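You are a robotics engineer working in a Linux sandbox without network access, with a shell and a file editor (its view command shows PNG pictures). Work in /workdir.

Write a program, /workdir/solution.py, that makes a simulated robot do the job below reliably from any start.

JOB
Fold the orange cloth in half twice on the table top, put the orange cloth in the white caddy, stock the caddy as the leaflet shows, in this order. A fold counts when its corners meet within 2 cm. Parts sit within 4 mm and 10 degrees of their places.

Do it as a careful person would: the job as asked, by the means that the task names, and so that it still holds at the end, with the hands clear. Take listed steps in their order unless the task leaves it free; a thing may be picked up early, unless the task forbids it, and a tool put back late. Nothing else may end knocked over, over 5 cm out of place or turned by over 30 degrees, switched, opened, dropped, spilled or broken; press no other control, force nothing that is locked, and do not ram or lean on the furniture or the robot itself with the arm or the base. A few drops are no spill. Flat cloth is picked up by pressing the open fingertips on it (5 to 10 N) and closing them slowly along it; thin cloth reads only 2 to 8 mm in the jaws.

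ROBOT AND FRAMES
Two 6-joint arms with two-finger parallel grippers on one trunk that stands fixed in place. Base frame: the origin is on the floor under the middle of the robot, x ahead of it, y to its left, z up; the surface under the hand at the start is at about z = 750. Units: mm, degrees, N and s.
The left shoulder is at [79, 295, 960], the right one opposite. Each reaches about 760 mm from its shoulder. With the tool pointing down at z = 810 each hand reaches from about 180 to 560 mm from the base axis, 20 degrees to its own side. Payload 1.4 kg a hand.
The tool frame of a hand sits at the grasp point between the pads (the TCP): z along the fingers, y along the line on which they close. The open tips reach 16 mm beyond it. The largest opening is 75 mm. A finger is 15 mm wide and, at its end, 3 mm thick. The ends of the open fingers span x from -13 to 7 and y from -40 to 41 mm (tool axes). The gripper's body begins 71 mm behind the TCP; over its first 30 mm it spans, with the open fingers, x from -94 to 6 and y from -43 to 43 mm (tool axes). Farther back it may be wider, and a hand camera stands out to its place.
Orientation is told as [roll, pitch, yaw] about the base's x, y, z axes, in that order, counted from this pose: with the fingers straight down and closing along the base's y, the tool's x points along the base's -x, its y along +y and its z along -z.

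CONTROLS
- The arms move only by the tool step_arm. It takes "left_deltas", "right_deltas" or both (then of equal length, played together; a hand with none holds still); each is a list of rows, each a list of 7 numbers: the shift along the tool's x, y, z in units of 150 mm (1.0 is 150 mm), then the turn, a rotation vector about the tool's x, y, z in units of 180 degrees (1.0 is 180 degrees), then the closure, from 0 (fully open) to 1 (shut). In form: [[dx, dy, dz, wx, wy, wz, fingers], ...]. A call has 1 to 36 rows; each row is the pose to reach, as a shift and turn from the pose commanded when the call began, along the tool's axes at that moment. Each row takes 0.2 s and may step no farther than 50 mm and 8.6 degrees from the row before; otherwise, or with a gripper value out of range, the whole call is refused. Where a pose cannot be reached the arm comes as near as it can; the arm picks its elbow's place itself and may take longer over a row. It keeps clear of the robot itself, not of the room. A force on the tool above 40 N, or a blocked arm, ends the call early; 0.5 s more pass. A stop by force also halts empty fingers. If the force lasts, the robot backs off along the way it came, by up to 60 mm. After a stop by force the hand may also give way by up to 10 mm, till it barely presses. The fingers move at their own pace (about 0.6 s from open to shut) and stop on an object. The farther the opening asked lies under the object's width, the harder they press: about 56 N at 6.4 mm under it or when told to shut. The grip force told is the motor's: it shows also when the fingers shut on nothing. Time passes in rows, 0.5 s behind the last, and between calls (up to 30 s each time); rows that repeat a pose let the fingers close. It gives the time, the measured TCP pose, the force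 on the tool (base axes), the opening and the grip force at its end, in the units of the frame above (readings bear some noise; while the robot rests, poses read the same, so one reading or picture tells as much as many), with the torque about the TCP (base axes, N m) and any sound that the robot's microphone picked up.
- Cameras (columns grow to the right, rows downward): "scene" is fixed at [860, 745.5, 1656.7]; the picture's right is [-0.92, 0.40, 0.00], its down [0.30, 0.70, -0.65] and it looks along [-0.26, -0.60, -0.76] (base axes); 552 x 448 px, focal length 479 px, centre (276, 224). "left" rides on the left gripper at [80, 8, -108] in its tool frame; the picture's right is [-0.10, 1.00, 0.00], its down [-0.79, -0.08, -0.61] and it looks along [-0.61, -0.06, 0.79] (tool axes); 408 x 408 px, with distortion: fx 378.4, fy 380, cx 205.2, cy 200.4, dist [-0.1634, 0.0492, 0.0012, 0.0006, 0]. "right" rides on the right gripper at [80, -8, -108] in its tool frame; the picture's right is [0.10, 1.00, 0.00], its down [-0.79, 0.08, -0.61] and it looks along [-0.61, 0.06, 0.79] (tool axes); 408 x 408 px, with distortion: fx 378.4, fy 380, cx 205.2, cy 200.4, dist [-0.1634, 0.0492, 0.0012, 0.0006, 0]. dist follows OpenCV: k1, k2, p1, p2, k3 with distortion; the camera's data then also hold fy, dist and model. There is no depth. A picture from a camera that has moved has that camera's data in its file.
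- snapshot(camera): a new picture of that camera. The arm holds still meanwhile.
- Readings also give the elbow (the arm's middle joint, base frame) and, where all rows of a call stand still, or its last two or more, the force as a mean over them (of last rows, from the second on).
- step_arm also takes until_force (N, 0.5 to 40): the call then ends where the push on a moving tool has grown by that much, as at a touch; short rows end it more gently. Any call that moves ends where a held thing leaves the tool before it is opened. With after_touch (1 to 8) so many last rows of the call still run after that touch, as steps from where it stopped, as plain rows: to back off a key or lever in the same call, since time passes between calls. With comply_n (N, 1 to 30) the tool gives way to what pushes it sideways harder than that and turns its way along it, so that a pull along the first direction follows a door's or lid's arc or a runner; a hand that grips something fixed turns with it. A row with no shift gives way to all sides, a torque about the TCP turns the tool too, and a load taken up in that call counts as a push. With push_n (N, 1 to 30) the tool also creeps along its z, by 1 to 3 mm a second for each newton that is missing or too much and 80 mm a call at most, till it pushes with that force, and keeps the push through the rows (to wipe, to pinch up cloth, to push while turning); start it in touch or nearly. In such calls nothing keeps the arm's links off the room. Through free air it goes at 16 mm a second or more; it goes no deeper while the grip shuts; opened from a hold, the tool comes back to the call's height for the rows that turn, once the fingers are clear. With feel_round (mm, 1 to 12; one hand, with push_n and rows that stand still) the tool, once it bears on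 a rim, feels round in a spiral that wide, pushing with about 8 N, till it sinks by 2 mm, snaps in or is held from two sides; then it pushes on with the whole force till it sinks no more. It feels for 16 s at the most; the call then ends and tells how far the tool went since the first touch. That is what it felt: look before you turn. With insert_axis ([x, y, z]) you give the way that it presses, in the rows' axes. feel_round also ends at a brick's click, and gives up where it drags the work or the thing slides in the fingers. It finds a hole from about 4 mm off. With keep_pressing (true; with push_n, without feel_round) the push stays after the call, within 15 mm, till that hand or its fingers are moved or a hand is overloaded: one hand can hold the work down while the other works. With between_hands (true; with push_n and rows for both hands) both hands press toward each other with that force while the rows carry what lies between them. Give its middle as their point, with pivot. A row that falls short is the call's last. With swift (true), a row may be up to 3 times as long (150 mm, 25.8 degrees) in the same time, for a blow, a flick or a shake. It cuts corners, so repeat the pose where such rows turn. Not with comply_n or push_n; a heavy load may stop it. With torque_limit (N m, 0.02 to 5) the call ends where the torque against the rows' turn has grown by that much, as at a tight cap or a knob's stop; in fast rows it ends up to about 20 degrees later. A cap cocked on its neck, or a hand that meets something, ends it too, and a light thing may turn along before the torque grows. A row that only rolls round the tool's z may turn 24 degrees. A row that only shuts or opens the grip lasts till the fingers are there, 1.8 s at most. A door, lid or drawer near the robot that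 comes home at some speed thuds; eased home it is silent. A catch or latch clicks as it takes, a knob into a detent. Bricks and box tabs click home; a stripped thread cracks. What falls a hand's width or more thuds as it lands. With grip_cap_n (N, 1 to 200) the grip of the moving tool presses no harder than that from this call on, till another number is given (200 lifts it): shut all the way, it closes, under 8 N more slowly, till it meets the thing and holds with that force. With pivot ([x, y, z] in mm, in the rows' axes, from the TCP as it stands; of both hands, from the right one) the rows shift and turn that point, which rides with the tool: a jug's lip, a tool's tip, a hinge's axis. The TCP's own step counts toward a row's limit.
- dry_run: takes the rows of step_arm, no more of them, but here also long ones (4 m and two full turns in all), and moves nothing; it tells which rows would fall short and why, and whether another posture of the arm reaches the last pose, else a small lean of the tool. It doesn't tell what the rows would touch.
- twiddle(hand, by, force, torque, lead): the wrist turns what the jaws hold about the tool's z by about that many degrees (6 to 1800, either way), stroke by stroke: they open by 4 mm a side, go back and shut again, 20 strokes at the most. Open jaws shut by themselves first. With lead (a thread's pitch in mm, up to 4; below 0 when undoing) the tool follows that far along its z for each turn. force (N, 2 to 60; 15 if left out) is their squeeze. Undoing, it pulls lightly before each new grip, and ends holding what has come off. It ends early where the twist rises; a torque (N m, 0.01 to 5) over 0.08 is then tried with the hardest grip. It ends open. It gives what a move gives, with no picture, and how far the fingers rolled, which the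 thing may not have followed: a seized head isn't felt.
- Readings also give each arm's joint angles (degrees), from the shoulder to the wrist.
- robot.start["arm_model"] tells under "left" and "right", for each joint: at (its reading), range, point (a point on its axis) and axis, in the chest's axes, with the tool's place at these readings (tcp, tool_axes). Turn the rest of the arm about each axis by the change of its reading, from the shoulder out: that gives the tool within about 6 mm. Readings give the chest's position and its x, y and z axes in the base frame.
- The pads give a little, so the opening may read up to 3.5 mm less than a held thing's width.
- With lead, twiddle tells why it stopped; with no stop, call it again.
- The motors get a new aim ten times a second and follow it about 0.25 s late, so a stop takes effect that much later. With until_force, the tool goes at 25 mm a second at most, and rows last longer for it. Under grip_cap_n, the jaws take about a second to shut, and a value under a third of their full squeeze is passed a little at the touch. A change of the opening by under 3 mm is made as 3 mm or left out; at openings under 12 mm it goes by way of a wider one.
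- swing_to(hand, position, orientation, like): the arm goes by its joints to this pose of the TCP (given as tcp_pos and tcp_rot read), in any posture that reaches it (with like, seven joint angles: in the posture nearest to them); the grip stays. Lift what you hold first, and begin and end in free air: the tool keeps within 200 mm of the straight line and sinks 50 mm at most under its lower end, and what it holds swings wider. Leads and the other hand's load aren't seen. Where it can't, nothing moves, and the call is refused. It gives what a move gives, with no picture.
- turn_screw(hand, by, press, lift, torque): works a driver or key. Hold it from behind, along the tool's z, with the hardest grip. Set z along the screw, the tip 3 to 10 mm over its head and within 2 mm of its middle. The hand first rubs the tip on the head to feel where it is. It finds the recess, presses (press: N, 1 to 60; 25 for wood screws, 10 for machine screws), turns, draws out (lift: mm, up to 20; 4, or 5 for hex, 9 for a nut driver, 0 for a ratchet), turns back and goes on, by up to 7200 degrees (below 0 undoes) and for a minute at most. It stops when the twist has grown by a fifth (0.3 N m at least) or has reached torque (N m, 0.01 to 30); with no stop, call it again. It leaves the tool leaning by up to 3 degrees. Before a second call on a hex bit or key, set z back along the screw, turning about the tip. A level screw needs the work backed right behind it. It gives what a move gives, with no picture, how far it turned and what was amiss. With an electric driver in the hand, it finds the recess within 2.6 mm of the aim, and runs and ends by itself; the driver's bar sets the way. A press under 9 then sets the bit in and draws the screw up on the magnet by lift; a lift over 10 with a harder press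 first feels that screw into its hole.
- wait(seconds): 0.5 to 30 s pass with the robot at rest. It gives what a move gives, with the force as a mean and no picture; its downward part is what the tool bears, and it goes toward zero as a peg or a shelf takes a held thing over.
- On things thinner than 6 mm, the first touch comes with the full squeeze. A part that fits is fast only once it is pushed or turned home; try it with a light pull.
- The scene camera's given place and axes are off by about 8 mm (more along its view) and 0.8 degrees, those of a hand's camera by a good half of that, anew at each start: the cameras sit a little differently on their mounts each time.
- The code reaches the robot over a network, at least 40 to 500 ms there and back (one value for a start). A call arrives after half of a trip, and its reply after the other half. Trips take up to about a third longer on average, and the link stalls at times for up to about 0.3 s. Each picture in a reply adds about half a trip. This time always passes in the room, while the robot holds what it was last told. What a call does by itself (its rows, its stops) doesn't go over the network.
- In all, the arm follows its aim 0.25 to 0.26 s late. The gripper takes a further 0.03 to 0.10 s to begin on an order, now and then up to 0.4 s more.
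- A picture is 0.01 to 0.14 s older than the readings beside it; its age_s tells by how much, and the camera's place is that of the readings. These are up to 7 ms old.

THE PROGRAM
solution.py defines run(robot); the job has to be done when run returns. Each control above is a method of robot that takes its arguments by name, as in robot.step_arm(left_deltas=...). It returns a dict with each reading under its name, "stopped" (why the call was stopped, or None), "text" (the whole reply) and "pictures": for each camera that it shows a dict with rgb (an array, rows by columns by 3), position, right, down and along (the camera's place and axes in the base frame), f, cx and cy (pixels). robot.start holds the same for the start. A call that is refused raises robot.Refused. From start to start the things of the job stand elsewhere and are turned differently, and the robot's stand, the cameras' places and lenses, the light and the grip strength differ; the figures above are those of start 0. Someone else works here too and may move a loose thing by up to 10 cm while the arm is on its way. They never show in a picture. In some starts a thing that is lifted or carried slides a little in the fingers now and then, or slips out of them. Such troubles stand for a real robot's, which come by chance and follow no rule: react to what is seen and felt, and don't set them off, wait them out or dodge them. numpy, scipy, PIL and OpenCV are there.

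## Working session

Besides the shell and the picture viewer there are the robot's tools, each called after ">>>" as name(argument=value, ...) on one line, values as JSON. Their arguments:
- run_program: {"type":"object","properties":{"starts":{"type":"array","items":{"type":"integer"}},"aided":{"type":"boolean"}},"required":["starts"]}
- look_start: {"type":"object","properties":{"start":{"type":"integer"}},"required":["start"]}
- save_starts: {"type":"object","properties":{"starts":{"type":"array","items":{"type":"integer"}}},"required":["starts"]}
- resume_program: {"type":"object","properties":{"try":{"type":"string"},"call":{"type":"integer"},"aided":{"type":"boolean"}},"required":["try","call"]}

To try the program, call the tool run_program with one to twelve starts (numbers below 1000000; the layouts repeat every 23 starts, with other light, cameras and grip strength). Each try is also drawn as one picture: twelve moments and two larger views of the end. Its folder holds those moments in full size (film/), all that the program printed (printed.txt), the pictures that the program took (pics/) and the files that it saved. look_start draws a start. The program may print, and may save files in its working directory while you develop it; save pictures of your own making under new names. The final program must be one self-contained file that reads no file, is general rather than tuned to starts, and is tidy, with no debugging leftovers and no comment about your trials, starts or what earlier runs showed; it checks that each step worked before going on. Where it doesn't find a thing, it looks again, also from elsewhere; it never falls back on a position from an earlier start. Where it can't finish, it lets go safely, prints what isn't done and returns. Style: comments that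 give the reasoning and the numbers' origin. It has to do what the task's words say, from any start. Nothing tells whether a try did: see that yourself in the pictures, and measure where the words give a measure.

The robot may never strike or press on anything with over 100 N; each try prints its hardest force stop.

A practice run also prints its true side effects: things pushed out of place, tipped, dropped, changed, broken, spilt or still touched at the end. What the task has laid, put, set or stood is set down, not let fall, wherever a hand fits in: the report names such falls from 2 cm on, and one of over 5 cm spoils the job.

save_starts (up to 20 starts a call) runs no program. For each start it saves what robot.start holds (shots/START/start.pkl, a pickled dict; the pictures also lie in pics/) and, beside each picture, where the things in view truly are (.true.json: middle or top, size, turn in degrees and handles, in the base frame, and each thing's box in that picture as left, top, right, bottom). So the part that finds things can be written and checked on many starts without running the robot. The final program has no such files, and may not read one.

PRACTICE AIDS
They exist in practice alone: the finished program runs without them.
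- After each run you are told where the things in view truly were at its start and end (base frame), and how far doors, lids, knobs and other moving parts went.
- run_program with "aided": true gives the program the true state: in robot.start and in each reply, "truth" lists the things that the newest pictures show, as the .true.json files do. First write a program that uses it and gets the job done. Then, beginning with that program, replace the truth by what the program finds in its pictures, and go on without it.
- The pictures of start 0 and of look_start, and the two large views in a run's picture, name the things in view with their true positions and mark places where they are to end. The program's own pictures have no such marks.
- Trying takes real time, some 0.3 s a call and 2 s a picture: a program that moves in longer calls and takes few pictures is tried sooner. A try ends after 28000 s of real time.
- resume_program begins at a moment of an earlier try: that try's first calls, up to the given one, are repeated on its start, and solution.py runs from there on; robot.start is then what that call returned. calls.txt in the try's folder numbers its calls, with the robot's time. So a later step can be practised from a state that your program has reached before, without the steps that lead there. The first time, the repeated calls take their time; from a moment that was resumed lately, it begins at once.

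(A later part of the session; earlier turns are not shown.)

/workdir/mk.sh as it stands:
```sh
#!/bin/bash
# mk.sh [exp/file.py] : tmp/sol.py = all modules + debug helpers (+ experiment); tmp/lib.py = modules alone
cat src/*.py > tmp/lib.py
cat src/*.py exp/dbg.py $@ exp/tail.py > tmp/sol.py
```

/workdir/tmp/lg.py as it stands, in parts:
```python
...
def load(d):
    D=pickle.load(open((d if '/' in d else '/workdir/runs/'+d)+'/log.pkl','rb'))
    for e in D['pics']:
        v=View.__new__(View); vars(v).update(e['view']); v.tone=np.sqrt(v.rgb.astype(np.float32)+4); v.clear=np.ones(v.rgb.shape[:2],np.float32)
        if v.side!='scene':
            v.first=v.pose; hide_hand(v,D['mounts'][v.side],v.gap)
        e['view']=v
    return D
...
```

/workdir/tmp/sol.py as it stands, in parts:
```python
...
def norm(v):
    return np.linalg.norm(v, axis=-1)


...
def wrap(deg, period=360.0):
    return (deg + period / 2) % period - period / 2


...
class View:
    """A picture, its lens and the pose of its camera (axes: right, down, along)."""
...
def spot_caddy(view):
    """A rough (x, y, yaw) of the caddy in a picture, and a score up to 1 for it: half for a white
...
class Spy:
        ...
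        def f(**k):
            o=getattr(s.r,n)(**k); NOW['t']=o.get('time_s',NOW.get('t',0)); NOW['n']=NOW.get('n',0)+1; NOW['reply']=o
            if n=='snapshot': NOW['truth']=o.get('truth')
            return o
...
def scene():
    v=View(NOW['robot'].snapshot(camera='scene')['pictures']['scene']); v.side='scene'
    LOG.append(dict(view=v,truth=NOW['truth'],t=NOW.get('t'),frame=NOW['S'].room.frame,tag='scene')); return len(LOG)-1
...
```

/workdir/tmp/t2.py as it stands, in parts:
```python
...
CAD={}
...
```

```bash
cd /workdir; sed -n 268,342p src/65_kit.py; grep -n "def \|^class \|^[A-Z_, ]* = " src/60_parts.py src/40_caddy.py
```

```text
    def release(self):
        """Opens the fingers where the part rests, draws back and takes a picture of it."""
        arm, part = self.arm, self.part
        arm.relax()
        pose, height = self.held, norm(self.hold[0])
        grip({arm: [arm.gap + 6, self.opening(part) - 6]})
        self.holding(None)
        self.note(part, part.resting(pose[0], pose[1][:, 2]))
        start = arm.pose
        arm.move(backed(start, 15), backed(start, 35), speed=70)
        arm.move(backed(start, self.reach_in(part, height)), speed=110, opening=min(self.opening(part) + 14, FULL_GAP))
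        return self.survey.picture(arm)

    def level_spots(self):
        """Places well to the right of the cloth where the pictures show only board or only wood."""
        spots = self.room.at(*grid(np.arange(490, TABLE_END - 25, 10), np.arange(40, 250, 10), (2,)).T)
        disc = np.vstack([radius * toward(np.arange(0, 360, 20)) for radius in (9, 18, 27)])
        plain, grey = np.zeros((2, len(spots)))
        for view in self.views:
            view = view.without(self.balls())
            seen = view.project(spots[:, None] + disc)
            brown = pick(cv2.GaussianBlur(warmth(view), (0, 0), 1.5), seen)
            even = (np.ptp(brown, axis=1) < 1.3) & (brown.min(1) > -1.6) & (brown.max(1) < 4)
            plain += np.where(even, 1, -1) * view.shows(seen).all(1)
            grey += (0.6 - brown.mean(1)) * (even & view.shows(seen).all(1))
        spots[:, 2] = TABLE_Z + BOARD * (grey > 0)
        return spots[plain > 0]

    def free_spots(self, part):
        """Up to five level places for a part, as poses, with the most room around them."""
        air = self.room.air(np.c_[self.level + 35 * Z, np.full(len(self.level), 18)], ("table", part.name))
        rating = np.minimum(air, 50) - abs(self.room.local(self.level)[:, 0] - 540) / 20
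        spots = []
        for index in np.argsort(-rating):
            if air[index] > 8 and all(norm(self.level[index] - other) > 35 for other in spots):
                spots.append(self.level[index])
        if not spots:
            raise Trouble("there is no free place to stand a bottle")
        return [(spot, np.eye(3)) for spot in spots[:5]]

    def stand_up(self, part):
        """Takes a lying bottle aslant and stands it on a free place."""
        goals, heights = self.free_spots(part), GRIP_HEIGHTS[part.name] - vec(5, 17)
        if self.part is None:
            if part.pose is None:
                self.find([part])
            if part.upright:
                return
            if self.plan(part, goals, heights) is None:
                self.lay_out(part, lambda: self.plan(part, self.free_spots(part), heights))
            goals = [self.take(part, self.free_spots(part), heights)]
        self.set_down(goals)

    def lay_out(self, part, suits):
        """Moves a lying part to where a hand can take it aslant, as `suits` tells for the place noted."""
        start, middle, by_foot = part.pose, part.length / 2 * Z, (14, 27, 40)
        for x, y in ((330, 130), (650, 170), (530, 90), self.room.local(carried(start, middle))[:2]):
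            goals = []
            for angle in range(0, 360, 30):
                goal = placed(self.room.at(x, y, part.radius + 2), along(toward(angle)), middle)
                self.note(part, goal)
                if self.room.air(part.balls(), (part.name, "table")).min() > 5 and suits():
                    goals.append(goal)
            self.note(part, start)
            if goals and self.plan(part, goals, by_foot):
                break
        else:
            raise Cramped(f"no hand can take the lying {part.name}")
        goal = self.take(part, goals, by_foot)
        spin = about(Z, heading(goal[1][:, 2]) - heading(self.held[1][:, 2]))
        pose = placed(carried(goal, middle), spin @ self.arm.pose[1], carried(self.hold, middle))
        self.room.travel(self.arm, shifted(pose, 35 * Z), speed=170)
        self.arm.move(shifted(pose, 10 * Z), shifted(pose, -5 * Z), speed=30, free=False)
        pose, share = self.check(part, self.release(), part.pose)
        self.note(part, pose)
src/60_parts.py:7:HUES = {"yellow": (35, 60, 0.45, 20), "red": (348, 369, 0.45, 20), "blue": (200, 233, 0.25, 12),
src/60_parts.py:9:COLOURS = [*HUES, "white"]
src/60_parts.py:10:BOARD = 6.0    # the height of the grey board on which most parts stand
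src/60_parts.py:13:def bottle(colour):
src/60_parts.py:20:OUTLINES = {
src/60_parts.py:31:def ramp(value, middle, width):
src/60_parts.py:35:def likeness(view):
src/60_parts.py:46:def along(axis):
src/60_parts.py:52:class Part:
src/60_parts.py:55:    def __init__(self, name):
src/60_parts.py:66:    def upright(self):
src/60_parts.py:69:    def resting(self, place, axis):
src/60_parts.py:78:    def radius_at(self, height):
src/60_parts.py:81:    def balls(self, pose=None):
src/60_parts.py:86:    def hides(self, points, eye):
src/60_parts.py:91:    def covers(self, points, eye, pose=None):
src/60_parts.py:96:    def match(self, view, feet, axes, sunk):
src/60_parts.py:125:    def edges(self, eye):
src/60_parts.py:155:    def outline(self, view, pose, others, sunk):
src/60_parts.py:165:    def fit(self, view, pose, spread, others=(), sunk=0):
src/60_parts.py:172:        def moved(x):
src/60_parts.py:175:        def strength(slope):
src/60_parts.py:199:    def search(self, views, places, lying):
src/40_caddy.py:5:CADDY_HALF, TRAY_BACK, BLOCK_FRONT, BLOCK_BACK = 125.0, -97.0, 98.0, 154.0
src/40_caddy.py:6:TRAY_FLOOR, TRAY_RIM, BLOCK_TOP, WALL = 4.0, 22.0, 36.0, 4.5
src/40_caddy.py:7:HOLE_X, HOLE_Y, CHAMFER = (-95.7, -46.7, 4.2, 60.1, 104.0), 126.2, 2.6
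src/40_caddy.py:8:HOLE_RADII, HOLE_DEPTH = (15.8, 18.4, 18.4, 6.2, 6.7), 32.0
src/40_caddy.py:11:def flat_pose(spot):
src/40_caddy.py:16:def caddy_boxes(pose):
src/40_caddy.py:24:def caddy_edges(eye, density=1):
src/40_caddy.py:29:    def ridge(a, b, face1, face2, rounding, n):
src/40_caddy.py:61:def spot_caddy(view):
src/40_caddy.py:70:    def plan(z):
src/40_caddy.py:75:    def share(where):
src/40_caddy.py:78:    def weighed(image, weights):
src/40_caddy.py:100:def sight_caddy(view, eye, search):
```

```bash
cd /workdir; ./mk.sh exp/s1.py; timeout 500 python fake.py 0 4 7 11 13; cat tmp/lg.py tmp/pp.py | head -70; cat show.py
```

```text
found 13 drawn 64 spr 102 ref 153 wat 184 fun 220 bru 253 back 275 [ 0. -0. -0.]
0 time 278 cpu 2.6
found 13 up 40 drawn 94 spr 131 ref 169 wat 223 fun 271 bru 299 back 327 [ 0.  0. -0.]
4 time 331 cpu 3.0
found 12 up 70 drawn 117 spr 165 ref 192 wat 220 fun 265 bru 292 back 314 [ 0. -0.  0.]
7 time 317 cpu 6.7
found 14 [cramped] up 86 drawn 137 spr 185 ref 232 wat 283 fun 315 bru 347 back 376 [-0.  0.  0.]
11 time 379 cpu 14.6
found 14 up 42 drawn 92 spr 118 ref 145 wat 192 fun 218 bru 246 back 272 [-0.  0.  0.]
13 time 274 cpu 3.0
import sys,pickle,glob,os,time; sys.path.insert(0,'/workdir/tmp'); sys.path.insert(0,'/workdir')
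from lib import *
from mont import mont
np.set_printoptions(suppress=True,precision=1,linewidth=220)
def load(d):
    D=pickle.load(open((d if '/' in d else '/workdir/runs/'+d)+'/log.pkl','rb'))
    for e in D['pics']:
        v=View.__new__(View); vars(v).update(e['view']); v.tone=np.sqrt(v.rgb.astype(np.float32)+4); v.clear=np.ones(v.rgb.shape[:2],np.float32)
        if v.side!='scene':
            v.first=v.pose; hide_hand(v,D['mounts'][v.side],v.gap)
        e['view']=v
    return D
def final(D,v):
    v.pose=compose(flawed(v.side,v.q,D['x'][:18] if v.side=='left' else D['x'][18:36]),D['mounts'][v.side]); return v
def bgr(v): return v.rgb[:,:,::-1].copy()
def find(truth,name,key='centre'): return next((t for t in truth or () if t['name']==name and key in t),None)
def dots(im,sp,c=(0,255,0),k=1):
    for p in np.reshape(sp,(-1,2)): cv2.circle(im,(int((p[0]+.5)*k),int((p[1]+.5)*k)),0 if k==1 else 1,c,-1)
    return im
from t2 import *
TN=dict(zip(OUTLINES,('sealed blue spray','small refill bottle','small water bottle','orange funnel','neck brush')))
def est(D,k,p):
    return carried(flat_pose(D['x'][-3:]),(vec(*p)-flat_pose(CAD[k%23])[0])@flat_pose(CAD[k%23])[1])
def runs(pat):
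    for d in sorted(glob.glob(f'/workdir/runs/{pat}')):
        D=load(d); k=int(d.split('start')[1])
        if D['frame'] is None: continue
        D['T']={}
        for e in D['pics']:
            if e['view'].side!='scene': final(D,e['view'])
            for n,m in TN.items():
                t=find(e['truth'],m)
                if t: D['T'][n]=t
        yield k,D
def mid(p,pose): return carried(pose,p.length/2*Z)
def draw(im,v,p,pose,c=(0,255,0),k=1): return dots(im,v.project(carried(pose,p.edges((v.pose[0]-pose[0])@pose[1])[0])),c,k)
import sys; sys.path.insert(0,'/workdir/tmp')
from lg import *
# show.py cols scale run i,j,k [run i,j,k ...]
cols,scale=int(sys.argv[1]),float(sys.argv[2]); ims=[];lb=[]
for run,idx in zip(sys.argv[3::2],sys.argv[4::2]):
    L=pickle.load(open(f'runs/{run}/log.pkl','rb'))['pics']
    for i in map(int,idx.split(',')):
        im=L[i]['view']['rgb'][:,:,::-1]; s=L[i]['view']['side']
        ims.append(im[:340] if s!='scene' else im[60:400,100:508]); lb.append(f'{run[9:]}:{i}{s[0]}')
mont(ims,'tmp/a.png',cols,scale,lb)
```

```bash
cd /workdir; cp tmp/sol.py solution.py
```

```text
(no output)
```

>>> run_program(starts=[2346,2348,2350,2352,2353,2357,2359,2362], aided=true)

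```text
start 2346: the program ran to its end; ended at 342 s after 206 calls; force stops 0; side effects: kit cloth on the floor; picture: runs/027_start2346/film.png
truly, at the start (base frame, mm): orange cloth middle [488.0, 83.0, 754.0], its own corners [[494.0, 257.0, 754.0], [314.0, 86.0, 753.0], [494.0, -81.0, 753.0], [648.0, 69.0, 753.0]], 97% lying open; white caddy top [723.0, 281.0, 754.0], turned -135.0 degrees; sealed blue spray middle [315.0, 48.0, 814.0], turned -55.0 degrees; small refill bottle middle [352.0, -32.0, 800.0], turned -54.0 degrees; small water bottle middle [290.0, -35.0, 800.0], turned -44.0 degrees; orange funnel middle [390.0, -92.0, 787.0], turned -54.0 degrees; neck brush middle [336.0, -130.0, 812.0], turned -54.0 degrees; kit board middle [329.0, -55.0, 769.0], turned -144.0 degrees; wiping cloth middle [429.0, -272.0, 760.0], its own corners [[439.0, -219.0, 753.0], [548.0, -249.0, 753.0], [480.0, -316.0, 760.0], [297.0, -264.0, 767.0]], 65% lying open; sponge middle [580.0, -99.0, 766.0]; label middle [635.0, -263.0, 751.0], turned -45.0 degrees; small funnel middle [665.0, -7.0, 784.0], turned -45.0 degrees; bottle carton lid middle [569.0, -457.0, 878.0], turned to -0.0 degrees (shut 0.0, open 150.0); label middle [659.0, -239.0, 751.0], turned -45.0 degrees; black spray button middle [740.0, -101.0, 863.0], slid to -0.0 (shut 0.0, open 6.0)
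truly, at the end (base frame, mm): orange cloth middle [415.0, 238.0, 10.0], its own corners [[526.0, 362.0, 3.0], [424.0, 167.0, 4.0], [334.0, 103.0, 10.0], [325.0, 327.0, 3.0]], 52% lying open; white caddy top [730.0, 278.0, 754.0], turned -136.0 degrees; sealed blue spray middle [886.0, 254.0, 812.0], turned 34.0 degrees; small refill bottle middle [852.0, 220.0, 798.0], turned 27.0 degrees; small water bottle middle [815.0, 185.0, 798.0], turned 160.0 degrees; orange funnel middle [774.0, 146.0, 785.0], turned -49.0 degrees; neck brush middle [743.0, 115.0, 810.0], turned -10.0 degrees; bottle carton lid middle [569.0, -457.0, 878.0], turned to -0.0 degrees (shut 0.0, open 150.0); wiping cloth middle [429.0, -272.0, 760.0], its own corners [[439.0, -219.0, 753.0], [548.0, -249.0, 753.0], [480.0, -316.0, 760.0], [297.0, -264.0, 767.0]], 65% lying open; bottle carton middle [576.0, -449.0, 814.0], turned -45.0 degrees
truly, parts that move: bottle carton lid turns from 0 (shut) to 150 (open) degrees: -0 at the start, -0 to -0 on the way, -0 at the end; black spray button slides from 0 (shut) to 6 (open) mm: -0 at the start, -0 to -0 on the way, -0 at the end; white spray button slides from 0 (shut) to 6 (open) mm: -0 at the start, -0 to -0 on the way, -0 at the end
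found 41 drawn 96 spr 136 [the right hand was stopped on its way: stopped in row 1 (right hand): the held thing left the tool; the commanded pose is now the measured one] ref 168 wat 208 fun 250 bru 279 back 339 [-3.7 11.1 -0.8]

start 2348: the program ran to its end; ended at 29 s after 21 calls; force stops 0; side effects: none; picture: runs/027_start2348/film.png
truly, at the start (base frame, mm): orange cloth middle [500.0, 116.0, 754.0], its own corners [[505.0, 290.0, 754.0], [326.0, 118.0, 753.0], [507.0, -48.0, 753.0], [660.0, 104.0, 753.0]], 97% lying open; table top top [885.0, 37.0, 750.0], turned -45.0 degrees; white caddy top [723.0, 281.0, 754.0], turned -135.0 degrees; sealed blue spray middle [324.0, -83.0, 814.0], turned -50.0 degrees; small refill bottle middle [266.0, -46.0, 800.0], turned -121.0 degrees; small water bottle middle [306.0, -7.0, 800.0], turned -50.0 degrees; orange funnel middle [310.0, 51.0, 781.0], turned 35.0 degrees; neck brush middle [368.0, -138.0, 812.0], turned -50.0 degrees; kit board middle [354.0, -64.0, 769.0], turned -140.0 degrees; wiping cloth middle [429.0, -272.0, 760.0], its own corners [[439.0, -219.0, 753.0], [548.0, -248.0, 753.0], [481.0, -316.0, 760.0], [297.0, -264.0, 767.0]], 65% lying open; sponge middle [580.0, -99.0, 766.0]
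truly, at the end (base frame, mm): orange cloth middle [500.0, 116.0, 754.0], its own corners [[505.0, 290.0, 754.0], [326.0, 118.0, 753.0], [507.0, -48.0, 753.0], [660.0, 104.0, 753.0]], 97% lying open; table top top [885.0, 37.0, 750.0], turned -45.0 degrees; white caddy top [723.0, 281.0, 754.0], turned -135.0 degrees; sealed blue spray middle [324.0, -83.0, 814.0], turned -50.0 degrees; small refill bottle middle [266.0, -46.0, 800.0], turned -121.0 degrees; small water bottle middle [306.0, -7.0, 800.0], turned -50.0 degrees; orange funnel middle [310.0, 51.0, 781.0], turned 35.0 degrees; neck brush middle [368.0, -138.0, 812.0], turned -50.0 degrees; bottle carton lid middle [569.0, -457.0, 878.0], turned to -0.0 degrees (shut 0.0, open 150.0); bottle carton middle [576.0, -449.0, 814.0], turned -45.0 degrees; wiping cloth middle [429.0, -272.0, 760.0], its own corners [[439.0, -219.0, 753.0], [548.0, -248.0, 753.0], [481.0, -316.0, 760.0], [297.0, -264.0, 767.0]], 65% lying open; small funnel middle [665.0, -7.0, 784.0], turned -45.0 degrees; kit board middle [354.0, -64.0, 769.0], turned -140.0 degrees; label middle [635.0, -262.0, 751.0], turned -45.0 degrees; kitchen scale tare button middle [724.0, -448.0, 769.0], slid to -0.0 (shut 0.0, open 2.0); label middle [671.0, -298.0, 751.0], turned -45.0 degrees
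truly, parts that move: bottle carton lid turns from 0 (shut) to 150 (open) degrees: -0 at the start, -0 to -0 on the way, -0 at the end; black spray button slides from 0 (shut) to 6 (open) mm: -0 at the start, -0 to -0 on the way, -0 at the end; white spray button slides from 0 (shut) to 6 (open) mm: -0 at the start, -0 to -0 on the way, -0 at the end; kitchen scale tare button slides from 0 (shut) to 2 (open) mm: -0 at the start, -0 to -0 on the way, -0 at the end
CRASH Trouble('the caddy was not found')

start 2350: the program ran to its end; ended at 223 s after 108 calls; force stops 0; side effects: kit cloth on the floor; picture: runs/027_start2350/film.png
truly, at the start (base frame, mm): orange cloth middle [479.0, -25.0, 754.0], its own corners [[483.0, 149.0, 754.0], [305.0, -25.0, 753.0], [487.0, -190.0, 753.0], [639.0, -36.0, 753.0]], 97% lying open; white caddy top [688.0, 175.0, 754.0], turned -135.0 degrees; sealed blue spray middle [271.0, -231.0, 814.0], turned -171.0 degrees; small refill bottle middle [380.0, -70.0, 771.0], turned 67.0 degrees; small water bottle middle [293.0, -160.0, 800.0], turned -35.0 degrees; orange funnel middle [374.0, -209.0, 787.0], turned -44.0 degrees; neck brush middle [328.0, -256.0, 812.0], turned -44.0 degrees; kit board middle [308.0, -184.0, 769.0], turned -134.0 degrees; wiping cloth middle [394.0, -378.0, 760.0], its own corners [[404.0, -325.0, 753.0], [512.0, -354.0, 753.0], [445.0, -422.0, 760.0], [262.0, -370.0, 767.0]], 65% lying open; sponge middle [545.0, -205.0, 766.0]; label middle [599.0, -369.0, 751.0], turned -45.0 degrees; label middle [623.0, -344.0, 751.0], turned -45.0 degrees; small funnel middle [629.0, -113.0, 784.0], turned -45.0 degrees; bottle carton lid middle [533.0, -563.0, 878.0], turned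 to -0.0 degrees (shut 0.0, open 150.0); label backing card middle [629.0, -375.0, 750.0], turned -45.0 degrees; black spray button middle [705.0, -207.0, 863.0], slid to -0.0 (shut 0.0, open 6.0)
truly, at the end (base frame, mm): orange cloth middle [345.0, 116.0, 16.0], its own corners [[462.0, 228.0, 10.0], [399.0, 124.0, 3.0], [229.0, 8.0, 12.0], [334.0, 44.0, 37.0]], 40% lying open; white caddy top [544.0, 71.0, 754.0], turned 135.0 degrees; sealed blue spray middle [203.0, -257.0, 766.0], turned -51.0 degrees; small refill bottle middle [229.0, -312.0, 794.0], turned -61.0 degrees; small water bottle middle [293.0, -160.0, 800.0], turned -35.0 degrees; orange funnel middle [374.0, -209.0, 787.0], turned -44.0 degrees; neck brush middle [328.0, -256.0, 812.0], turned -44.0 degrees; kit board middle [308.0, -184.0, 769.0], turned -134.0 degrees; wiping cloth middle [394.0, -378.0, 760.0], its own corners [[404.0, -325.0, 753.0], [512.0, -354.0, 753.0], [445.0, -422.0, 760.0], [262.0, -370.0, 767.0]], 65% lying open; sponge middle [545.0, -205.0, 766.0]; white caddy middle [524.0, 51.0, 768.0], turned 135.0 degrees
truly, parts that move: bottle carton lid turns from 0 (shut) to 150 (open) degrees: -0 at the start, -0 to -0 on the way, -0 at the end; black spray button slides from 0 (shut) to 6 (open) mm: -0 at the start, -0 to -0 on the way, -0 at the end; white spray button slides from 0 (shut) to 6 (open) mm: -0 at the start, -0 to -0 on the way, -0 at the end
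found 63 up 98 drawn 153 [not found: spray] [cramped] CRASH Trouble('no room can be made around the spray')

start 2352: the program ran to its end; ended at 448 s after 257 calls; force stops 0; side effects: kit cloth on the floor; kit brush is still touched; picture: runs/027_start2352/film.png
truly, at the start (base frame, mm): orange cloth middle [478.0, -71.0, 754.0], its own corners [[350.0, 47.0, 754.0], [361.0, -201.0, 753.0], [605.0, -175.0, 753.0], [592.0, 41.0, 753.0]], 98% lying open; white caddy top [513.0, 210.0, 754.0], turned -90.0 degrees; sealed blue spray middle [421.0, -174.0, 770.0], turned -22.0 degrees; small refill bottle middle [478.0, -268.0, 800.0], turned 135.0 degrees; small water bottle middle [395.0, -330.0, 800.0], turned -136.0 degrees; orange funnel middle [543.0, -312.0, 787.0], turned -12.0 degrees; neck brush middle [529.0, -376.0, 812.0], turned -12.0 degrees; kit board middle [474.0, -325.0, 769.0], turned -102.0 degrees; white caddy middle [541.0, 210.0, 768.0], turned -90.0 degrees
truly, at the end (base frame, mm): orange cloth middle [332.0, -53.0, 13.0], its own corners [[410.0, 22.0, 3.0], [384.0, -159.0, 7.0], [356.0, -171.0, 19.0], [399.0, 60.0, 3.0]], 38% lying open; white caddy top [490.0, -53.0, 754.0], turned -179.0 degrees; sealed blue spray middle [588.0, -177.0, 812.0], turned -149.0 degrees; small refill bottle middle [540.0, -178.0, 798.0], turned 135.0 degrees; small water bottle middle [489.0, -179.0, 798.0], turned -139.0 degrees; orange funnel middle [432.0, -180.0, 785.0], turned -47.0 degrees; neck brush middle [388.0, -182.0, 860.0], turned -9.0 degrees; white caddy middle [491.0, -81.0, 768.0], turned -179.0 degrees; kit board middle [475.0, -326.0, 769.0], turned -102.0 degrees; sponge middle [680.0, -160.0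, 766.0]; small funnel middle [675.0, -35.0, 784.0], turned 0.0 degrees; wiping cloth middle [696.0, -389.0, 760.0], its own corners [[666.0, -344.0, 753.0], [763.0, -289.0, 753.0], [763.0, -384.0, 760.0], [597.0, -477.0, 767.0]], 65% lying open; black spray button middle [795.0, -48.0, 863.0], slid to -0.0 (shut 0.0, open 6.0); sprayer middle [795.0, -48.0, 806.0], turned 40.0 degrees; spray bottle middle [795.0, -48.0, 798.0], turned 40.0 degrees
truly, parts that move: black spray button slides from 0 (shut) to 6 (open) mm: -0 at the start, -0 to -0 on the way, -0 at the end; white spray button slides from 0 (shut) to 6 (open) mm: -0 at the start, -0 to -0 on the way, -0 at the end; bottle carton lid turns from 0 (shut) to 150 (open) degrees: -0 at the start, -0 to -0 on the way, -0 at the end
found 51 up 82 drawn 139 spr 172 ref 206 wat 245 fun 274 [the brush does not enter its hole] [the brush does not enter its hole] [the brush does not enter its hole] [the brush does not enter its hole] CRASH Trouble('gave up')

start 2353: the program ran to its end; ended at 293 s after 158 calls; force stops 0; side effects: kit cloth on the floor; picture: runs/027_start2353/film.png
truly, at the start (base frame, mm): orange cloth middle [549.0, 127.0, 754.0], its own corners [[557.0, 301.0, 754.0], [375.0, 132.0, 753.0], [553.0, -37.0, 753.0], [708.0, 112.0, 753.0]], 98% lying open; table top top [920.0, 72.0, 750.0], turned -45.0 degrees; white caddy top [759.0, 316.0, 754.0], turned -135.0 degrees; sealed blue spray middle [251.0, -78.0, 766.0], turned 121.0 degrees; small refill bottle middle [365.0, -24.0, 800.0], turned 66.0 degrees; small water bottle middle [318.0, 21.0, 800.0], turned 43.0 degrees; orange funnel middle [461.0, -35.0, 787.0], turned 46.0 degrees; neck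 brush middle [389.0, -107.0, 812.0], turned -59.0 degrees; bottle carton lid middle [604.0, -421.0, 878.0], turned to -0.0 degrees (shut 0.0, open 150.0); wiping cloth middle [465.0, -237.0, 760.0], its own corners [[475.0, -183.0, 753.0], [583.0, -213.0, 753.0], [516.0, -281.0, 760.0], [332.0, -229.0, 767.0]], 65% lying open; kit board middle [388.0, -32.0, 769.0], turned -149.0 degrees; bottle carton middle [612.0, -413.0, 814.0], turned -45.0 degrees
truly, at the end (base frame, mm): orange cloth middle [421.0, 283.0, 11.0], its own corners [[527.0, 398.0, 3.0], [524.0, 242.0, 5.0], [314.0, 172.0, 6.0], [300.0, 320.0, 4.0]], 55% lying open; table top top [920.0, 72.0, 750.0], turned -45.0 degrees; white caddy top [549.0, 145.0, 754.0], turned 135.0 degrees; sealed blue spray middle [528.0, -12.0, 812.0], turned -25.0 degrees; small refill bottle middle [493.0, 23.0, 798.0], turned 25.0 degrees; small water bottle middle [458.0, 59.0, 798.0], turned -23.0 degrees; orange funnel middle [481.0, -42.0, 765.0], turned 81.0 degrees; neck brush middle [389.0, -107.0, 812.0], turned -59.0 degrees; white caddy middle [529.0, 125.0, 768.0], turned 135.0 degrees; kit board middle [388.0, -32.0, 769.0], turned -149.0 degrees; bottle carton lid middle [604.0, -421.0, 878.0], turned to -0.0 degrees (shut 0.0, open 150.0); wiping cloth middle [465.0, -237.0, 760.0], its own corners [[475.0, -183.0, 753.0], [583.0, -213.0, 753.0], [516.0, -281.0, 760.0], [332.0, -229.0, 767.0]], 65% lying open; bottle carton middle [612.0, -413.0, 814.0], turned -45.0 degrees
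truly, parts that move: bottle carton lid turns from 0 (shut) to 150 (open) degrees: -0 at the start, -0 to -0 on the way, -0 at the end; black spray button slides from 0 (shut) to 6 (open) mm: -0 at the start, -0 to -0 on the way, -0 at the end; white spray button slides from 0 (shut) to 6 (open) mm: -0 at the start, -0 to -0 on the way, -0 at the end
found 44 up 111 drawn 161 spr 200 ref 235 wat 270 [the left arm cannot reach [470. -41. 859.]] [cramped] CRASH Trouble('no room can be made around the funnel')

start 2357: the program ran to its end; ended at 628 s after 329 calls; force stops 0; side effects: kit cloth on the floor; kit brush is still touched; picture: runs/027_start2357/film.png
truly, at the start (base frame, mm): orange cloth middle [515.0, 10.0, 754.0], its own corners [[518.0, 184.0, 754.0], [340.0, 11.0, 753.0], [523.0, -154.0, 753.0], [674.0, -1.0, 753.0]], 97% lying open; table top top [885.0, -34.0, 750.0], turned -45.0 degrees; white caddy top [723.0, 210.0, 754.0], turned -135.0 degrees; sealed blue spray middle [201.0, -201.0, 765.0], turned -36.0 degrees; small refill bottle middle [344.0, -117.0, 800.0], turned -44.0 degrees; small water bottle middle [272.0, -90.0, 800.0], turned -44.0 degrees; orange funnel middle [334.0, -37.0, 781.0], turned -57.0 degrees; neck brush middle [345.0, -216.0, 812.0], turned -44.0 degrees; kit board middle [325.0, -143.0, 769.0], turned -134.0 degrees; wiping cloth middle [429.0, -343.0, 760.0], its own corners [[439.0, -290.0, 753.0], [548.0, -319.0, 753.0], [480.0, -387.0, 760.0], [297.0, -335.0, 767.0]], 65% lying open; sponge middle [580.0, -170.0, 766.0]; label middle [635.0, -333.0, 751.0], turned -45.0 degrees; label middle [659.0, -309.0, 751.0], turned -45.0 degrees; small funnel middle [665.0, -78.0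, 784.0], turned -45.0 degrees; bottle carton lid middle [569.0, -527.0, 878.0], turned to -0.0 degrees (shut 0.0, open 150.0); black spray button middle [740.0, -172.0, 863.0], slid to -0.0 (shut 0.0, open 6.0)
truly, at the end (base frame, mm): orange cloth middle [378.0, 130.0, 17.0], its own corners [[483.0, 231.0, 6.0], [421.0, 117.0, 3.0], [267.0, 17.0, 6.0], [428.0, 89.0, 3.0]], 37% lying open; white caddy top [523.0, 52.0, 754.0], turned 135.0 degrees; sealed blue spray middle [501.0, -105.0, 812.0], turned -80.0 degrees; small refill bottle middle [467.0, -71.0, 798.0], turned 72.0 degrees; small water bottle middle [431.0, -35.0, 798.0], turned 79.0 degrees; orange funnel middle [392.0, 6.0, 785.0], turned -133.0 degrees; neck brush middle [357.0, 40.0, 856.0], turned -87.0 degrees; white caddy middle [504.0, 32.0, 768.0], turned 135.0 degrees; kit board middle [326.0, -143.0, 769.0], turned -134.0 degrees; sponge middle [580.0, -170.0, 766.0]; small funnel middle [665.0, -78.0, 784.0], turned -45.0 degrees; wiping cloth middle [429.0, -343.0, 760.0], its own corners [[439.0, -290.0, 753.0], [548.0, -319.0, 753.0], [480.0, -387.0, 760.0], [297.0, -335.0, 767.0]], 65% lying open; black spray button middle [740.0, -172.0, 863.0], slid to -0.0 (shut 0.0, open 6.0); sprayer middle [740.0, -172.0, 806.0], turned -5.0 degrees; spray bottle middle [740.0, -172.0, 798.0], turned -5.0 degrees
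truly, parts that move: bottle carton lid turns from 0 (shut) to 150 (open) degrees: -0 at the start, -0 to -0 on the way, -0 at the end; black spray button slides from 0 (shut) to 6 (open) mm: -0 at the start, -0 to -0 on the way, -0 at the end; white spray button slides from 0 (shut) to 6 (open) mm: -0 at the start, -0 to -0 on the way, -0 at the end
found 49 [cramped] [cramped] up 182 drawn 243 spr 292 ref 347 wat 402 fun 446 [the brush does not enter its hole] [the brush does not enter its hole] [the brush does not enter its hole] [the brush does not enter its hole] CRASH Trouble('gave up')

start 2359: the program ran to its end; ended at 447 s after 228 calls; force stops 0; side effects: kit cloth on the floor; picture: runs/027_start2359/film.png
truly, at the start (base frame, mm): orange cloth middle [431.0, 324.0, 754.0], its own corners [[313.0, 452.0, 754.0], [304.0, 204.0, 753.0], [550.0, 210.0, 753.0], [554.0, 426.0, 753.0]], 97% lying open; white caddy top [463.0, 610.0, 754.0], turned -90.0 degrees; sealed blue spray middle [443.0, 43.0, 814.0], turned -4.0 degrees; small refill bottle middle [372.0, 26.0, 800.0], turned 86.0 degrees; small water bottle middle [452.0, 207.0, 771.0], turned 172.0 degrees; orange funnel middle [518.0, 102.0, 787.0], turned -4.0 degrees; neck brush middle [512.0, 36.0, 812.0], turned -4.0 degrees; white caddy middle [491.0, 610.0, 768.0], turned -90.0 degrees; small funnel middle [625.0, 365.0, 784.0], turned 0.0 degrees; sponge middle [630.0, 240.0, 766.0]
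truly, at the end (base frame, mm): white caddy top [464.0, 614.0, 754.0], turned -89.0 degrees; sealed blue spray middle [589.0, 712.0, 812.0], turned 79.0 degrees; small refill bottle middle [590.0, 663.0, 798.0], turned 177.0 degrees; small water bottle middle [591.0, 612.0, 798.0], turned 151.0 degrees; orange funnel middle [591.0, 556.0, 785.0], turned 166.0 degrees; neck brush middle [593.0, 513.0, 810.0], turned 86.0 degrees; white caddy middle [492.0, 615.0, 768.0], turned -89.0 degrees
truly, parts that move: black spray button slides from 0 (shut) to 6 (open) mm: -0 at the start, -0 to -0 on the way, -0 at the end; white spray button slides from 0 (shut) to 6 (open) mm: -0 at the start, -0 to -0 on the way, -0 at the end; bottle carton lid turns from 0 (shut) to 150 (open) degrees: -0 at the start, -0 to -0 on the way, -0 at the end
found 56 up 89 drawn 154 spr 245 ref 276 wat 304 fun 341 bru 377 back 444 [-7.5 -1.6  1.3]

start 2362: the program ran to its end; ended at 421 s after 260 calls; force stops 0; side effects: kit cloth on the floor; picture: runs/027_start2362/film.png
truly, at the start (base frame, mm): orange cloth middle [487.0, -78.0, 754.0], its own corners [[488.0, 96.0, 754.0], [312.0, -79.0, 753.0], [496.0, -243.0, 753.0], [647.0, -88.0, 753.0]], 99% lying open; table top top [850.0, -140.0, 750.0], turned -45.0 degrees; white caddy top [688.0, 104.0, 754.0], turned -135.0 degrees; sealed blue spray middle [280.0, -300.0, 814.0], turned 26.0 degrees; small refill bottle middle [399.0, -157.0, 771.0], turned -50.0 degrees; small water bottle middle [271.0, -150.0, 800.0], turned 146.0 degrees; orange funnel middle [370.0, -274.0, 787.0], turned -48.0 degrees; neck brush middle [322.0, -318.0, 812.0], turned -48.0 degrees; kit board middle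 [306.0, -244.0, 769.0], turned -138.0 degrees; wiping cloth middle [394.0, -449.0, 760.0], its own corners [[404.0, -396.0, 753.0], [512.0, -425.0, 753.0], [445.0, -493.0, 760.0], [262.0, -441.0, 767.0]], 65% lying open; sponge middle [544.0, -276.0, 766.0]; small funnel middle [629.0, -184.0, 784.0], turned -45.0 degrees; label middle [599.0, -439.0, 751.0], turned -45.0 degrees
truly, at the end (base frame, mm): orange cloth middle [368.0, 63.0, 13.0], its own corners [[432.0, 211.0, 3.0], [458.0, 45.0, 7.0], [260.0, -39.0, 7.0], [285.0, 25.0, 3.0]], 49% lying open; white caddy top [683.0, 87.0, 754.0], turned -138.0 degrees; sealed blue spray middle [838.0, 56.0, 812.0], turned 139.0 degrees; small refill bottle middle [802.0, 24.0, 798.0], turned -76.0 degrees; small water bottle middle [764.0, -10.0, 798.0], turned -32.0 degrees; orange funnel middle [723.0, -47.0, 785.0], turned 119.0 degrees; neck brush middle [688.0, -77.0, 810.0], turned -12.0 degrees; wiping cloth middle [394.0, -449.0, 760.0], its own corners [[404.0, -396.0, 753.0], [512.0, -425.0, 753.0], [445.0, -493.0, 760.0], [262.0, -441.0, 767.0]], 65% lying open; kit board middle [308.0, -244.0, 769.0], turned -137.0 degrees; bottle carton lid middle [533.0, -634.0, 878.0], turned to -0.0 degrees (shut 0.0, open 150.0); bottle carton middle [541.0, -626.0, 814.0], turned -45.0 degrees; sponge middle [544.0, -276.0, 766.0]; label middle [599.0, -439.0, 751.0], turned -45.0 degrees
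truly, parts that move: bottle carton lid turns from 0 (shut) to 150 (open) degrees: -0 at the start, -0 to -0 on the way, -0 at the end; black spray button slides from 0 (shut) to 6 (open) mm: -0 at the start, -0 to -0 on the way, -0 at the end; white spray button slides from 0 (shut) to 6 (open) mm: -0 at the start, -0 to -0 on the way, -0 at the end
found 46 up 102 drawn 157 spr 195 ref 222 wat 255 fun 285 [the brush does not enter its hole] [the brush does not enter its hole] bru 382 back 417 [17.1  8.9 -3. ]
```

```bash
cd /workdir; cat runs/027_start2348/log.txt | cut -c1-200 | head -50; cat tl.sh; grep -n "TROUBLE\|## sight_seat\|## in_hand" runs/027_start2357/log.txt | tail -62 | head -24 | cut -c1-170
```

```text
   3.3 c3 vantage True 0.02s
   3.3 c3 route (14, np.float64(0.0)) 0.00s
   6.6 c4   go r 12 [ 556.9 -216.1 1012. ] e [-2.  -0.6 -2.1] [-0.4 -0.1  0.4] F [-4.2  0.9 -2. ] gap 74.9  
   6.6 c5 PIC 0 right begin
   6.6 c5 vantage True 0.02s
   6.6 c5 route (12, np.float64(0.0)) 0.00s
  10.4 c6   go l 14 [654.9 221.3 921. ] e [-1.2 -0.2 -1. ] [-0.1  0.3 -0.2] F [-3.4  1.1  0. ] gap 74.9  
  10.4 c7 PIC 1 left begin
  10.4 c7 vantage True 0.02s
  10.4 c7 route (7, np.float64(0.0)) 0.00s
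  12.6 c8   go l 6 [632.1 213.6 962.6] e [2.2 0.9 3.1] [ 0.4 -0.9 -0.1] F [-4.2  1.8 -1.8] gap 74.9  
  12.6 c9 PIC 2 left begin
  12.6 c9 vantage True 0.02s
  12.6 c9 route (8, np.float64(0.0)) 0.00s
  15.3 c10   go l 9 [ 403.9  265.  1072.4] e [-0.6 -0.7 -3.9] [-0.5  0.8 -0.1] F [ 1.4 -1.3  1.7] gap 74.9  
  15.3 c11 PIC 3 left search_views
  15.3 c11 vantage True 0.02s
  15.3 c11 route (7, np.float64(0.0)) 0.00s
  17.7 c12   go l 7 [ 358.9  468.7 1073.1] e [-2.8 -0.9 -3.3] [-0.1  0.6  0.3] F [-0.3 -0.2 -0.4] gap 74.9  
  17.7 c13 PIC 4 left search_views
  17.7 c13 vantage True 0.02s
  17.7 c13 route (13, np.float64(0.0)) 0.00s
  22.0 c14   go l 17 [ 468.5  152.1 1108.7] e [-0.3 -0.2  1.7] [-0.5  0.1  0. ] F [-2.6  0.9 -1.8] gap 74.9  
  22.0 c15 PIC 5 left search_views
  22.0 c15 vantage True 0.02s
  22.0 c15 route (7, np.float64(0.0)) 0.00s
  24.2 c16   go r 6 [ 411.  -192.6 1090.3] e [-1.5  0.1 -1.4] [0.3 0.7 0. ] F [ 2.3 -0.7  2.3] gap 74.9  
  24.2 c17 PIC 6 right search_views
  24.2 c17 vantage True 0.02s
  24.2 c17 route (5, np.float64(0.0)) 0.00s
  26.4 c18   go r 6 [ 544.4 -204.5 1100.2] e [-0.6 -1.2 -2.6] [-0.5  0.5  0. ] F [-2.5  0.7 -1.8] gap 74.9  
  26.4 c19 PIC 7 right begin
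  26.4 c19 vantage True 0.02s
  26.4 c19 route (6, np.float64(0.0)) 0.00s
  29.1 c20   go r 9 [ 433.5 -436.6 1090.5] e [-1.4 -0.3 -1.2] [ 0.2  0.2 -0.1] F [ 1.4 -0.6  1. ] gap 74.9  
  29.1 c21 PIC 8 right search_views
  29.1 c21 Traceback (most recent call last):
  File "solution.py", line 2011, in run
    try: _run(Spy(robot))
         ~~~~^^^^^^^^^^^^
  File "solution.py", line 2000, in run
    S=Survey(robot); S.begin(); K=Kit(S); St=Stocking(K); K.begin(); log('## parts',*[P(p) for p in K.parts]); print('found',round(NOW['t']),end=' ')
                     ~~~~~~~^^
  File "solution.py", line 1074, in begin
    near = self.find_caddy()
  File "solution.py", line 1068, in find_caddy
    raise Trouble("the caddy was not found")
<run_path>.Trouble: the caddy was not found

#!/bin/bash
# tl.sh run first last : terse log between calls
awk -v a=$2 -v b=$3 '{c=substr($2,2)+0} $2~/^c[0-9]/ && c>=a && c<=b' runs/$1/log.txt | grep -v "route (.*(0.0))\|vantage True\|Traceback" | sed -E 's/np.float64//g; s/array//g; s/ +/ /g; s/\[ /[/g; s/ \]/]/g; s/ [0-9.]+s$//; s/^ ?[0-9.]+ //; s/ go / /; s/(e \[[^]]*\]) \[[^]]*\]/\1/; s/stopped in //; s/; the commanded pose.*//' | grep -v "## plan.*None" | cut -c1-${4:-150}
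364: 401.8 c195 ## sight_seat (array([ 0.7,  0.7, -0. ]), array([375.1, 139.5,   4. ])) 0.0s
381: 426.1 c204 ## in_hand True [10.4 -0.3 59.1] -171.9 [378.   79.5  76.1] 0.1s
382: 426.1 c204 ## sight_seat (array([-3.3, -2.5, -0. ]), array([380.5,  83.2,   4. ])) 0.0s
385: 428.6 c206 ## in_hand True [10.5 -0.2 59.1] -171.8 [379.4  81.8  57.7] 0.1s
386: 428.6 c206 ## sight_seat (array([-3.7, -2.2, -0. ]), array([380.5,  82.6,   4. ])) 0.0s
397: 445.6 c216 ## sight_seat (array([-3.1, -2.8, -0. ]), array([380.5,  83.5,   4. ])) 0.0s
414: 465.2 c225 ## in_hand True [ 9.  -0.2 61.3] -166.9 [375.1  40.3  76.8] 0.1s
415: 465.2 c225 ## sight_seat (array([-0.8,  1. ,  0. ]), array([376.4,  38.5,   4. ])) 0.0s
418: 467.6 c227 ## in_hand True [ 7.6 -0.3 61.6] -167.3 [373.8  39.9  56.5] 0.1s
419: 467.6 c227 ## sight_seat (array([-2.4,  2.5,  0. ]), array([376.4,  36.3,   4. ])) 0.0s
425: 475.9 c232 ## in_hand True [ 7.4 -0.4 61.7] -167.3 [376.7  36.4  49.7] 0.0s
426: 475.9 c232 ## sight_seat (array([-2. ,  1.4, -0. ]), array([376.9,  37.4,   4. ])) 0.0s
432: 484.1 c237 ## in_hand True [ 7.2 -0.4 61.8] -167.2 [377.2  37.3  50. ] 0.0s
433: 484.1 c237 ## sight_seat (array([-2.4,  1.9, -0. ]), array([376.9,  36.8,   4. ])) 0.0s
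438: 490.4 c241 ## in_hand True [ 7.3 -0.3 61.9] -167.1 [377.   37.4  50.5] 0.0s
439: 490.4 c241 ## sight_seat (array([-2.2,  1.6, -0. ]), array([376.9,  37.2,   4. ])) 0.0s
446: 500.5 c247 ## in_hand True [ 7.2 -0.4 61.5] -167.0 [376.7  38.2  51.3] 0.0s
447: 500.5 c247 ## sight_seat (array([-1.9,  1.3, -0. ]), array([376.9,  37.5,   4. ])) 0.0s
451: 506.8 c250 TROUBLE Traceback (most recent call last):
462: 506.8 c251 ## in_hand True [ 6.9 -0.3 62.1] -166.9 [377.3  38.   49.3] 0.1s
466: 508.9 c253 ## in_hand True [10.8 -0.4 61.2] -167.0 [377.1  35.4  77.8] 0.1s
467: 508.9 c253 ## sight_seat (array([-1.7,  1.3,  0. ]), array([376.7,  37.7,   4. ])) 0.0s
470: 511.3 c255 ## in_hand True [ 7.3 -0.4 62. ] -167.1 [375.6  40.8  56.8] 0.1s
471: 511.3 c255 ## sight_seat (array([-2. ,  1.8,  0. ]), array([376.7,  37.1,   4. ])) 0.0s
```

```bash
cd /workdir; python show.py 4 0.9 027_start2348 0,1,2,3,4,5,6,7
```

```text
(no output)
```

View /workdir/tmp/a.png

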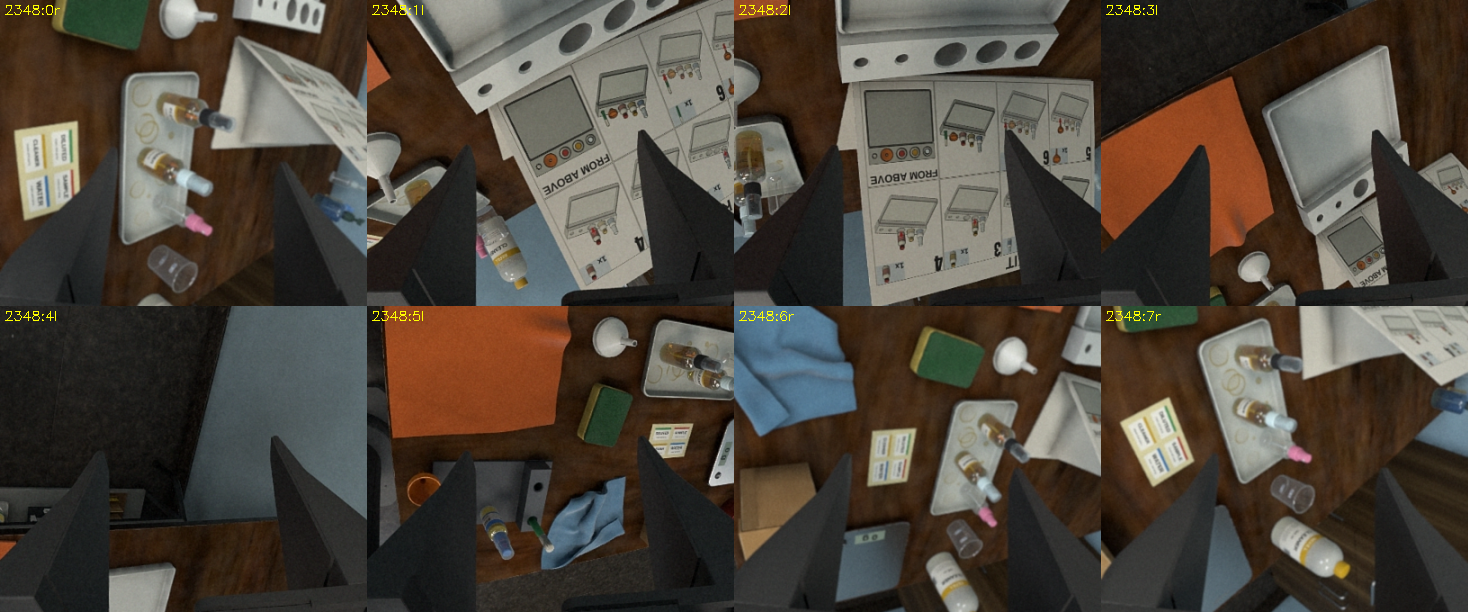

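```bash
cd /workdir; sed -n 58,132p src/40_caddy.py
```

```text
    return points, unit(np.cross(np.vstack(outward), points - eye))


def spot_caddy(view):
    """A rough (x, y, yaw) of the caddy in a picture, and a score up to 1 for it: half for a white
    square in dark surroundings, half for the row of three large holes."""
    cell = 5.0
    xs, ys = np.arange(250, 1100, cell), np.arange(-900, 900, cell)
    around = np.stack(np.meshgrid(*[np.arange(-48, 49) * cell] * 2), -1)
    white = cv2.GaussianBlur(view.tone.min(2), (0, 0), 0.8)
    dark, bright = np.percentile(white[view.clear > 0], (30, 97))

    def plan(z):
        spots = view.project(np.stack([*np.meshgrid(xs, ys), np.full((len(ys), len(xs)), TABLE_Z + z)], -1))
        seen = view.shows(spots)
        return np.clip((pick(white, spots) - dark) / (bright - dark), 0, 1) * seen, seen

    def share(where):
        return where / where.sum()

    def weighed(image, weights):
        return cv2.filter2D(image.astype(np.float32), -1, weights.astype(np.float32), borderType=cv2.BORDER_CONSTANT)

    level, seen = plan(TRAY_RIM / 2)
    whiteness = np.clip(3 * level - 1.3, -1, 1) * seen
    level, near = plan(BLOCK_TOP)[0], around[42:-42, 42:-42]
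    rims = [(abs(norm(near) - 24) < 3) & (near @ toward(side)[:2] > 12) for side in range(0, 360, 90)]
    depth = np.min([weighed(level, share(rim) - share(norm(near) < 14)) for rim in rims], 0)
    holes = cv2.dilate(np.clip(4 * depth, 0, 1), np.ones((3, 3)))
    best = (0.0, np.zeros(3))
    for yaw in np.arange(0, 360, 6.0):
        x, y = np.moveaxis(around @ turn(yaw * Z)[:2, :2], -1, 0)
        beyond = np.maximum(abs(x) - CADDY_HALF, np.maximum(TRAY_BACK - y, y - BLOCK_BACK))
        score = weighed(whiteness, share(beyond < -3) - share(abs(beyond - 21) < 12)) / 4
        for hole in HOLE_X[:3]:
            score += np.roll(holes, -np.round(turn(yaw * Z)[:2, :2] @ (hole, HOLE_Y) / cell).astype(int), (1, 0)) / 6
        _, score, _, (i, j) = cv2.minMaxLoc(score)
        if score > best[0]:
            best = score, vec(xs[i], ys[j], yaw)
    return best


def sight_caddy(view, eye, search):
    """The camera's pose in the caddy's frame from the caddy's edges, starting from the guess `eye`
    that may be off by `search` pixels. Returns it with its information matrix, or None."""
    white = view.tone.min(2)
    if search > 6:
        du, dv = [slope * view.clear for slope in slopes(white, 2.5)]
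        shifts = grid(*[range(-search, search + 1, 3)] * 2)
        points, tangents = caddy_edges(eye[0])
        best = (-np.inf, eye)
        for roll in np.linspace(-1, 1, 7) * search / 10:
            for nearer in np.linspace(-1, 1, 3) * search / 4:
                guess = compose(eye, (nearer * Z, turn(roll * Z)))
                spots, steps = view.across(points, tangents, guess)
                near = norm(spots - view.centre) < 300
                tried = spots[near] + shifts[:, None]
                score = np.clip(pick(du, tried) * steps[near, 0] + pick(dv, tried) * steps[near, 1], -0.1, 0.5).sum(1)
                if score.max() > best[0]:
                    u, v = np.degrees(shifts[score.argmax()] / view.focal)
                    best = score.max(), (guess[0], guess[1] @ turn(vec(v, -u, 0)))
        eye = best[1]
    image = cv2.GaussianBlur(white, (0, 0), 0.9)
    for reach in (8, 8, 5, 3, 2):
        points, tangents = caddy_edges(eye[0])
        spots, steps = view.across(points, tangents, eye)
        found, weight = view.edges(image, spots, steps, reach, lambda d: d / 0.6)
        x, miss, information = robust_fit(lambda x: ((view.project(points, nudged(eye, x)) - found) * steps).sum(1) * weight,
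                                          np.zeros(6), reach / 5, (np.zeros(6), np.r_[[10] * 3, [3] * 3]))
        eye = nudged(eye, x)
    good = (weight > 0.4) & (abs(miss) < 0.7)
    if good.sum() < max(35, 0.45 * view.shows(spots).sum()):
        return None
    return eye, information / 0.5 ** 2    # an edge is found to half a pixel
```

```bash
cd /workdir; ls runs/027_start2348/pics | head -5; cat tmp/t2.py | head -20; cat > tmp/sc.py <<'E'
from pp import *
import json
from PIL import Image
def scenes():
    for d in sorted(glob.glob('/workdir/runs/02[2-9]_*')):
        fs=sorted(glob.glob(d+'/pics/*scene.png'))
        fs=[f for f in fs if not f.endswith('000_scene.png')]
        if not fs: continue
        j=json.load(open(fs[0][:-3]+'json')); j['rgb']=np.array(Image.open(fs[0]).convert('RGB'))
        yield int(d.split('start')[1]),View(j)
if __name__=='__main__':
  for k,v in scenes():
    s,p=spot_caddy(v); c=CAD[k%23]; print(k,k%23,round(s,2),int(norm(p[:2]-c[:2])),int(wrap(p[2]-c[2])),end=' | ')
E
cd tmp; python sc.py
```

```text
000_left.json
000_left.png
000_right.json
000_right.png
000_scene.json
from lg import *
import json
CAD={}
for k in range(23):
    for f in glob.glob(f'/workdir/shots/{k}/pics/*.true.json'):
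        c=find(json.load(open(f))['things'],'white caddy','top')
        if c: CAD[k]=vec(*c['top'][:2],c['yaw'])
CAD[13]=CAD[20]
if __name__=='__main__':
    ims=[];lb=[];out=[];t0=time.time()
    for k in sorted(map(int,os.listdir('/workdir/shots'))):
        v=View(pickle.load(open(f'/workdir/shots/{k}/start.pkl','rb'))['pictures']['scene']); s,p=spot_caddy(v); e=p-CAD[k%23]; e[2]=wrap(e[2])
        ok=norm(e[:2])<45 and abs(e[2])<12; out.append(f"{k}:{s:.2f}{'' if ok else '!'}")
        if not ok or s<.55:
            im=bgr(v); dots(im,v.project(carried(flat_pose(p),caddy_edges(vec(0,0,900))[0]))); ims.append(im); lb.append(f'{k} {s:.2f}')
    print(' '.join(out),time.time()-t0); mont(ims[:12],'/workdir/tmp/a.png',4,.6,lb)
230 0 0.93 16 3 | 254 1 0.59 511 87 | 278 2 0.66 462 -177 | 302 3 0.9 6 -3 | 326 4 0.97 5 3 | 350 5 0.48 60 -9 | 374 6 0.72 32 -6 | 398 7 0.91 15 -3 | 422 8 0.93 12 3 | 446 9 0.93 8 -3 | 470 10 0.86 26 -3 | 494 11 0.92 15 3 | 2300 0 0.88 12 3 | 2304 4 0.94 15 3 | 2305 5 0.89 21 -3 | 2306 6 0.88 20 0 | 2307 7 0.95 9 3 | 2309 9 0.86 16 -3 | 2311 11 0.95 5 -3 | 2313 13 0.87 5 0 | 2314 14 0.84 13 3 | 2316 16 0.93 13 -3 | 2319 19 0.95 9 3 | 2321 21 0.93 33 0 | 2323 0 0.91 41 3 | 2327 4 0.93 9 -3 | 2328 5 0.93 11 -3 | 2329 6 0.89 23 0 | 2330 7 0.93 9 3 | 2332 9 0.89 8 -3 | 2334 11 0.95 15 -3 | 2336 13 0.82 44 0 | 2337 14 0.72 48 3 | 2338 15 0.91 19 3 | 2339 16 0.92 2 -3 | 2342 19 0.9 9 -3 | 2346 0 0.96 4 -3 | 2348 2 0.61 400 -171 | 2350 4 0.95 19 -3 | 2352 6 0.87 15 0 | 2353 7 0.9 26 3 | 2357 11 0.93 5 3 | 2359 13 0.89 32 0 | 2362 16 0.96 6 -3 | 
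```

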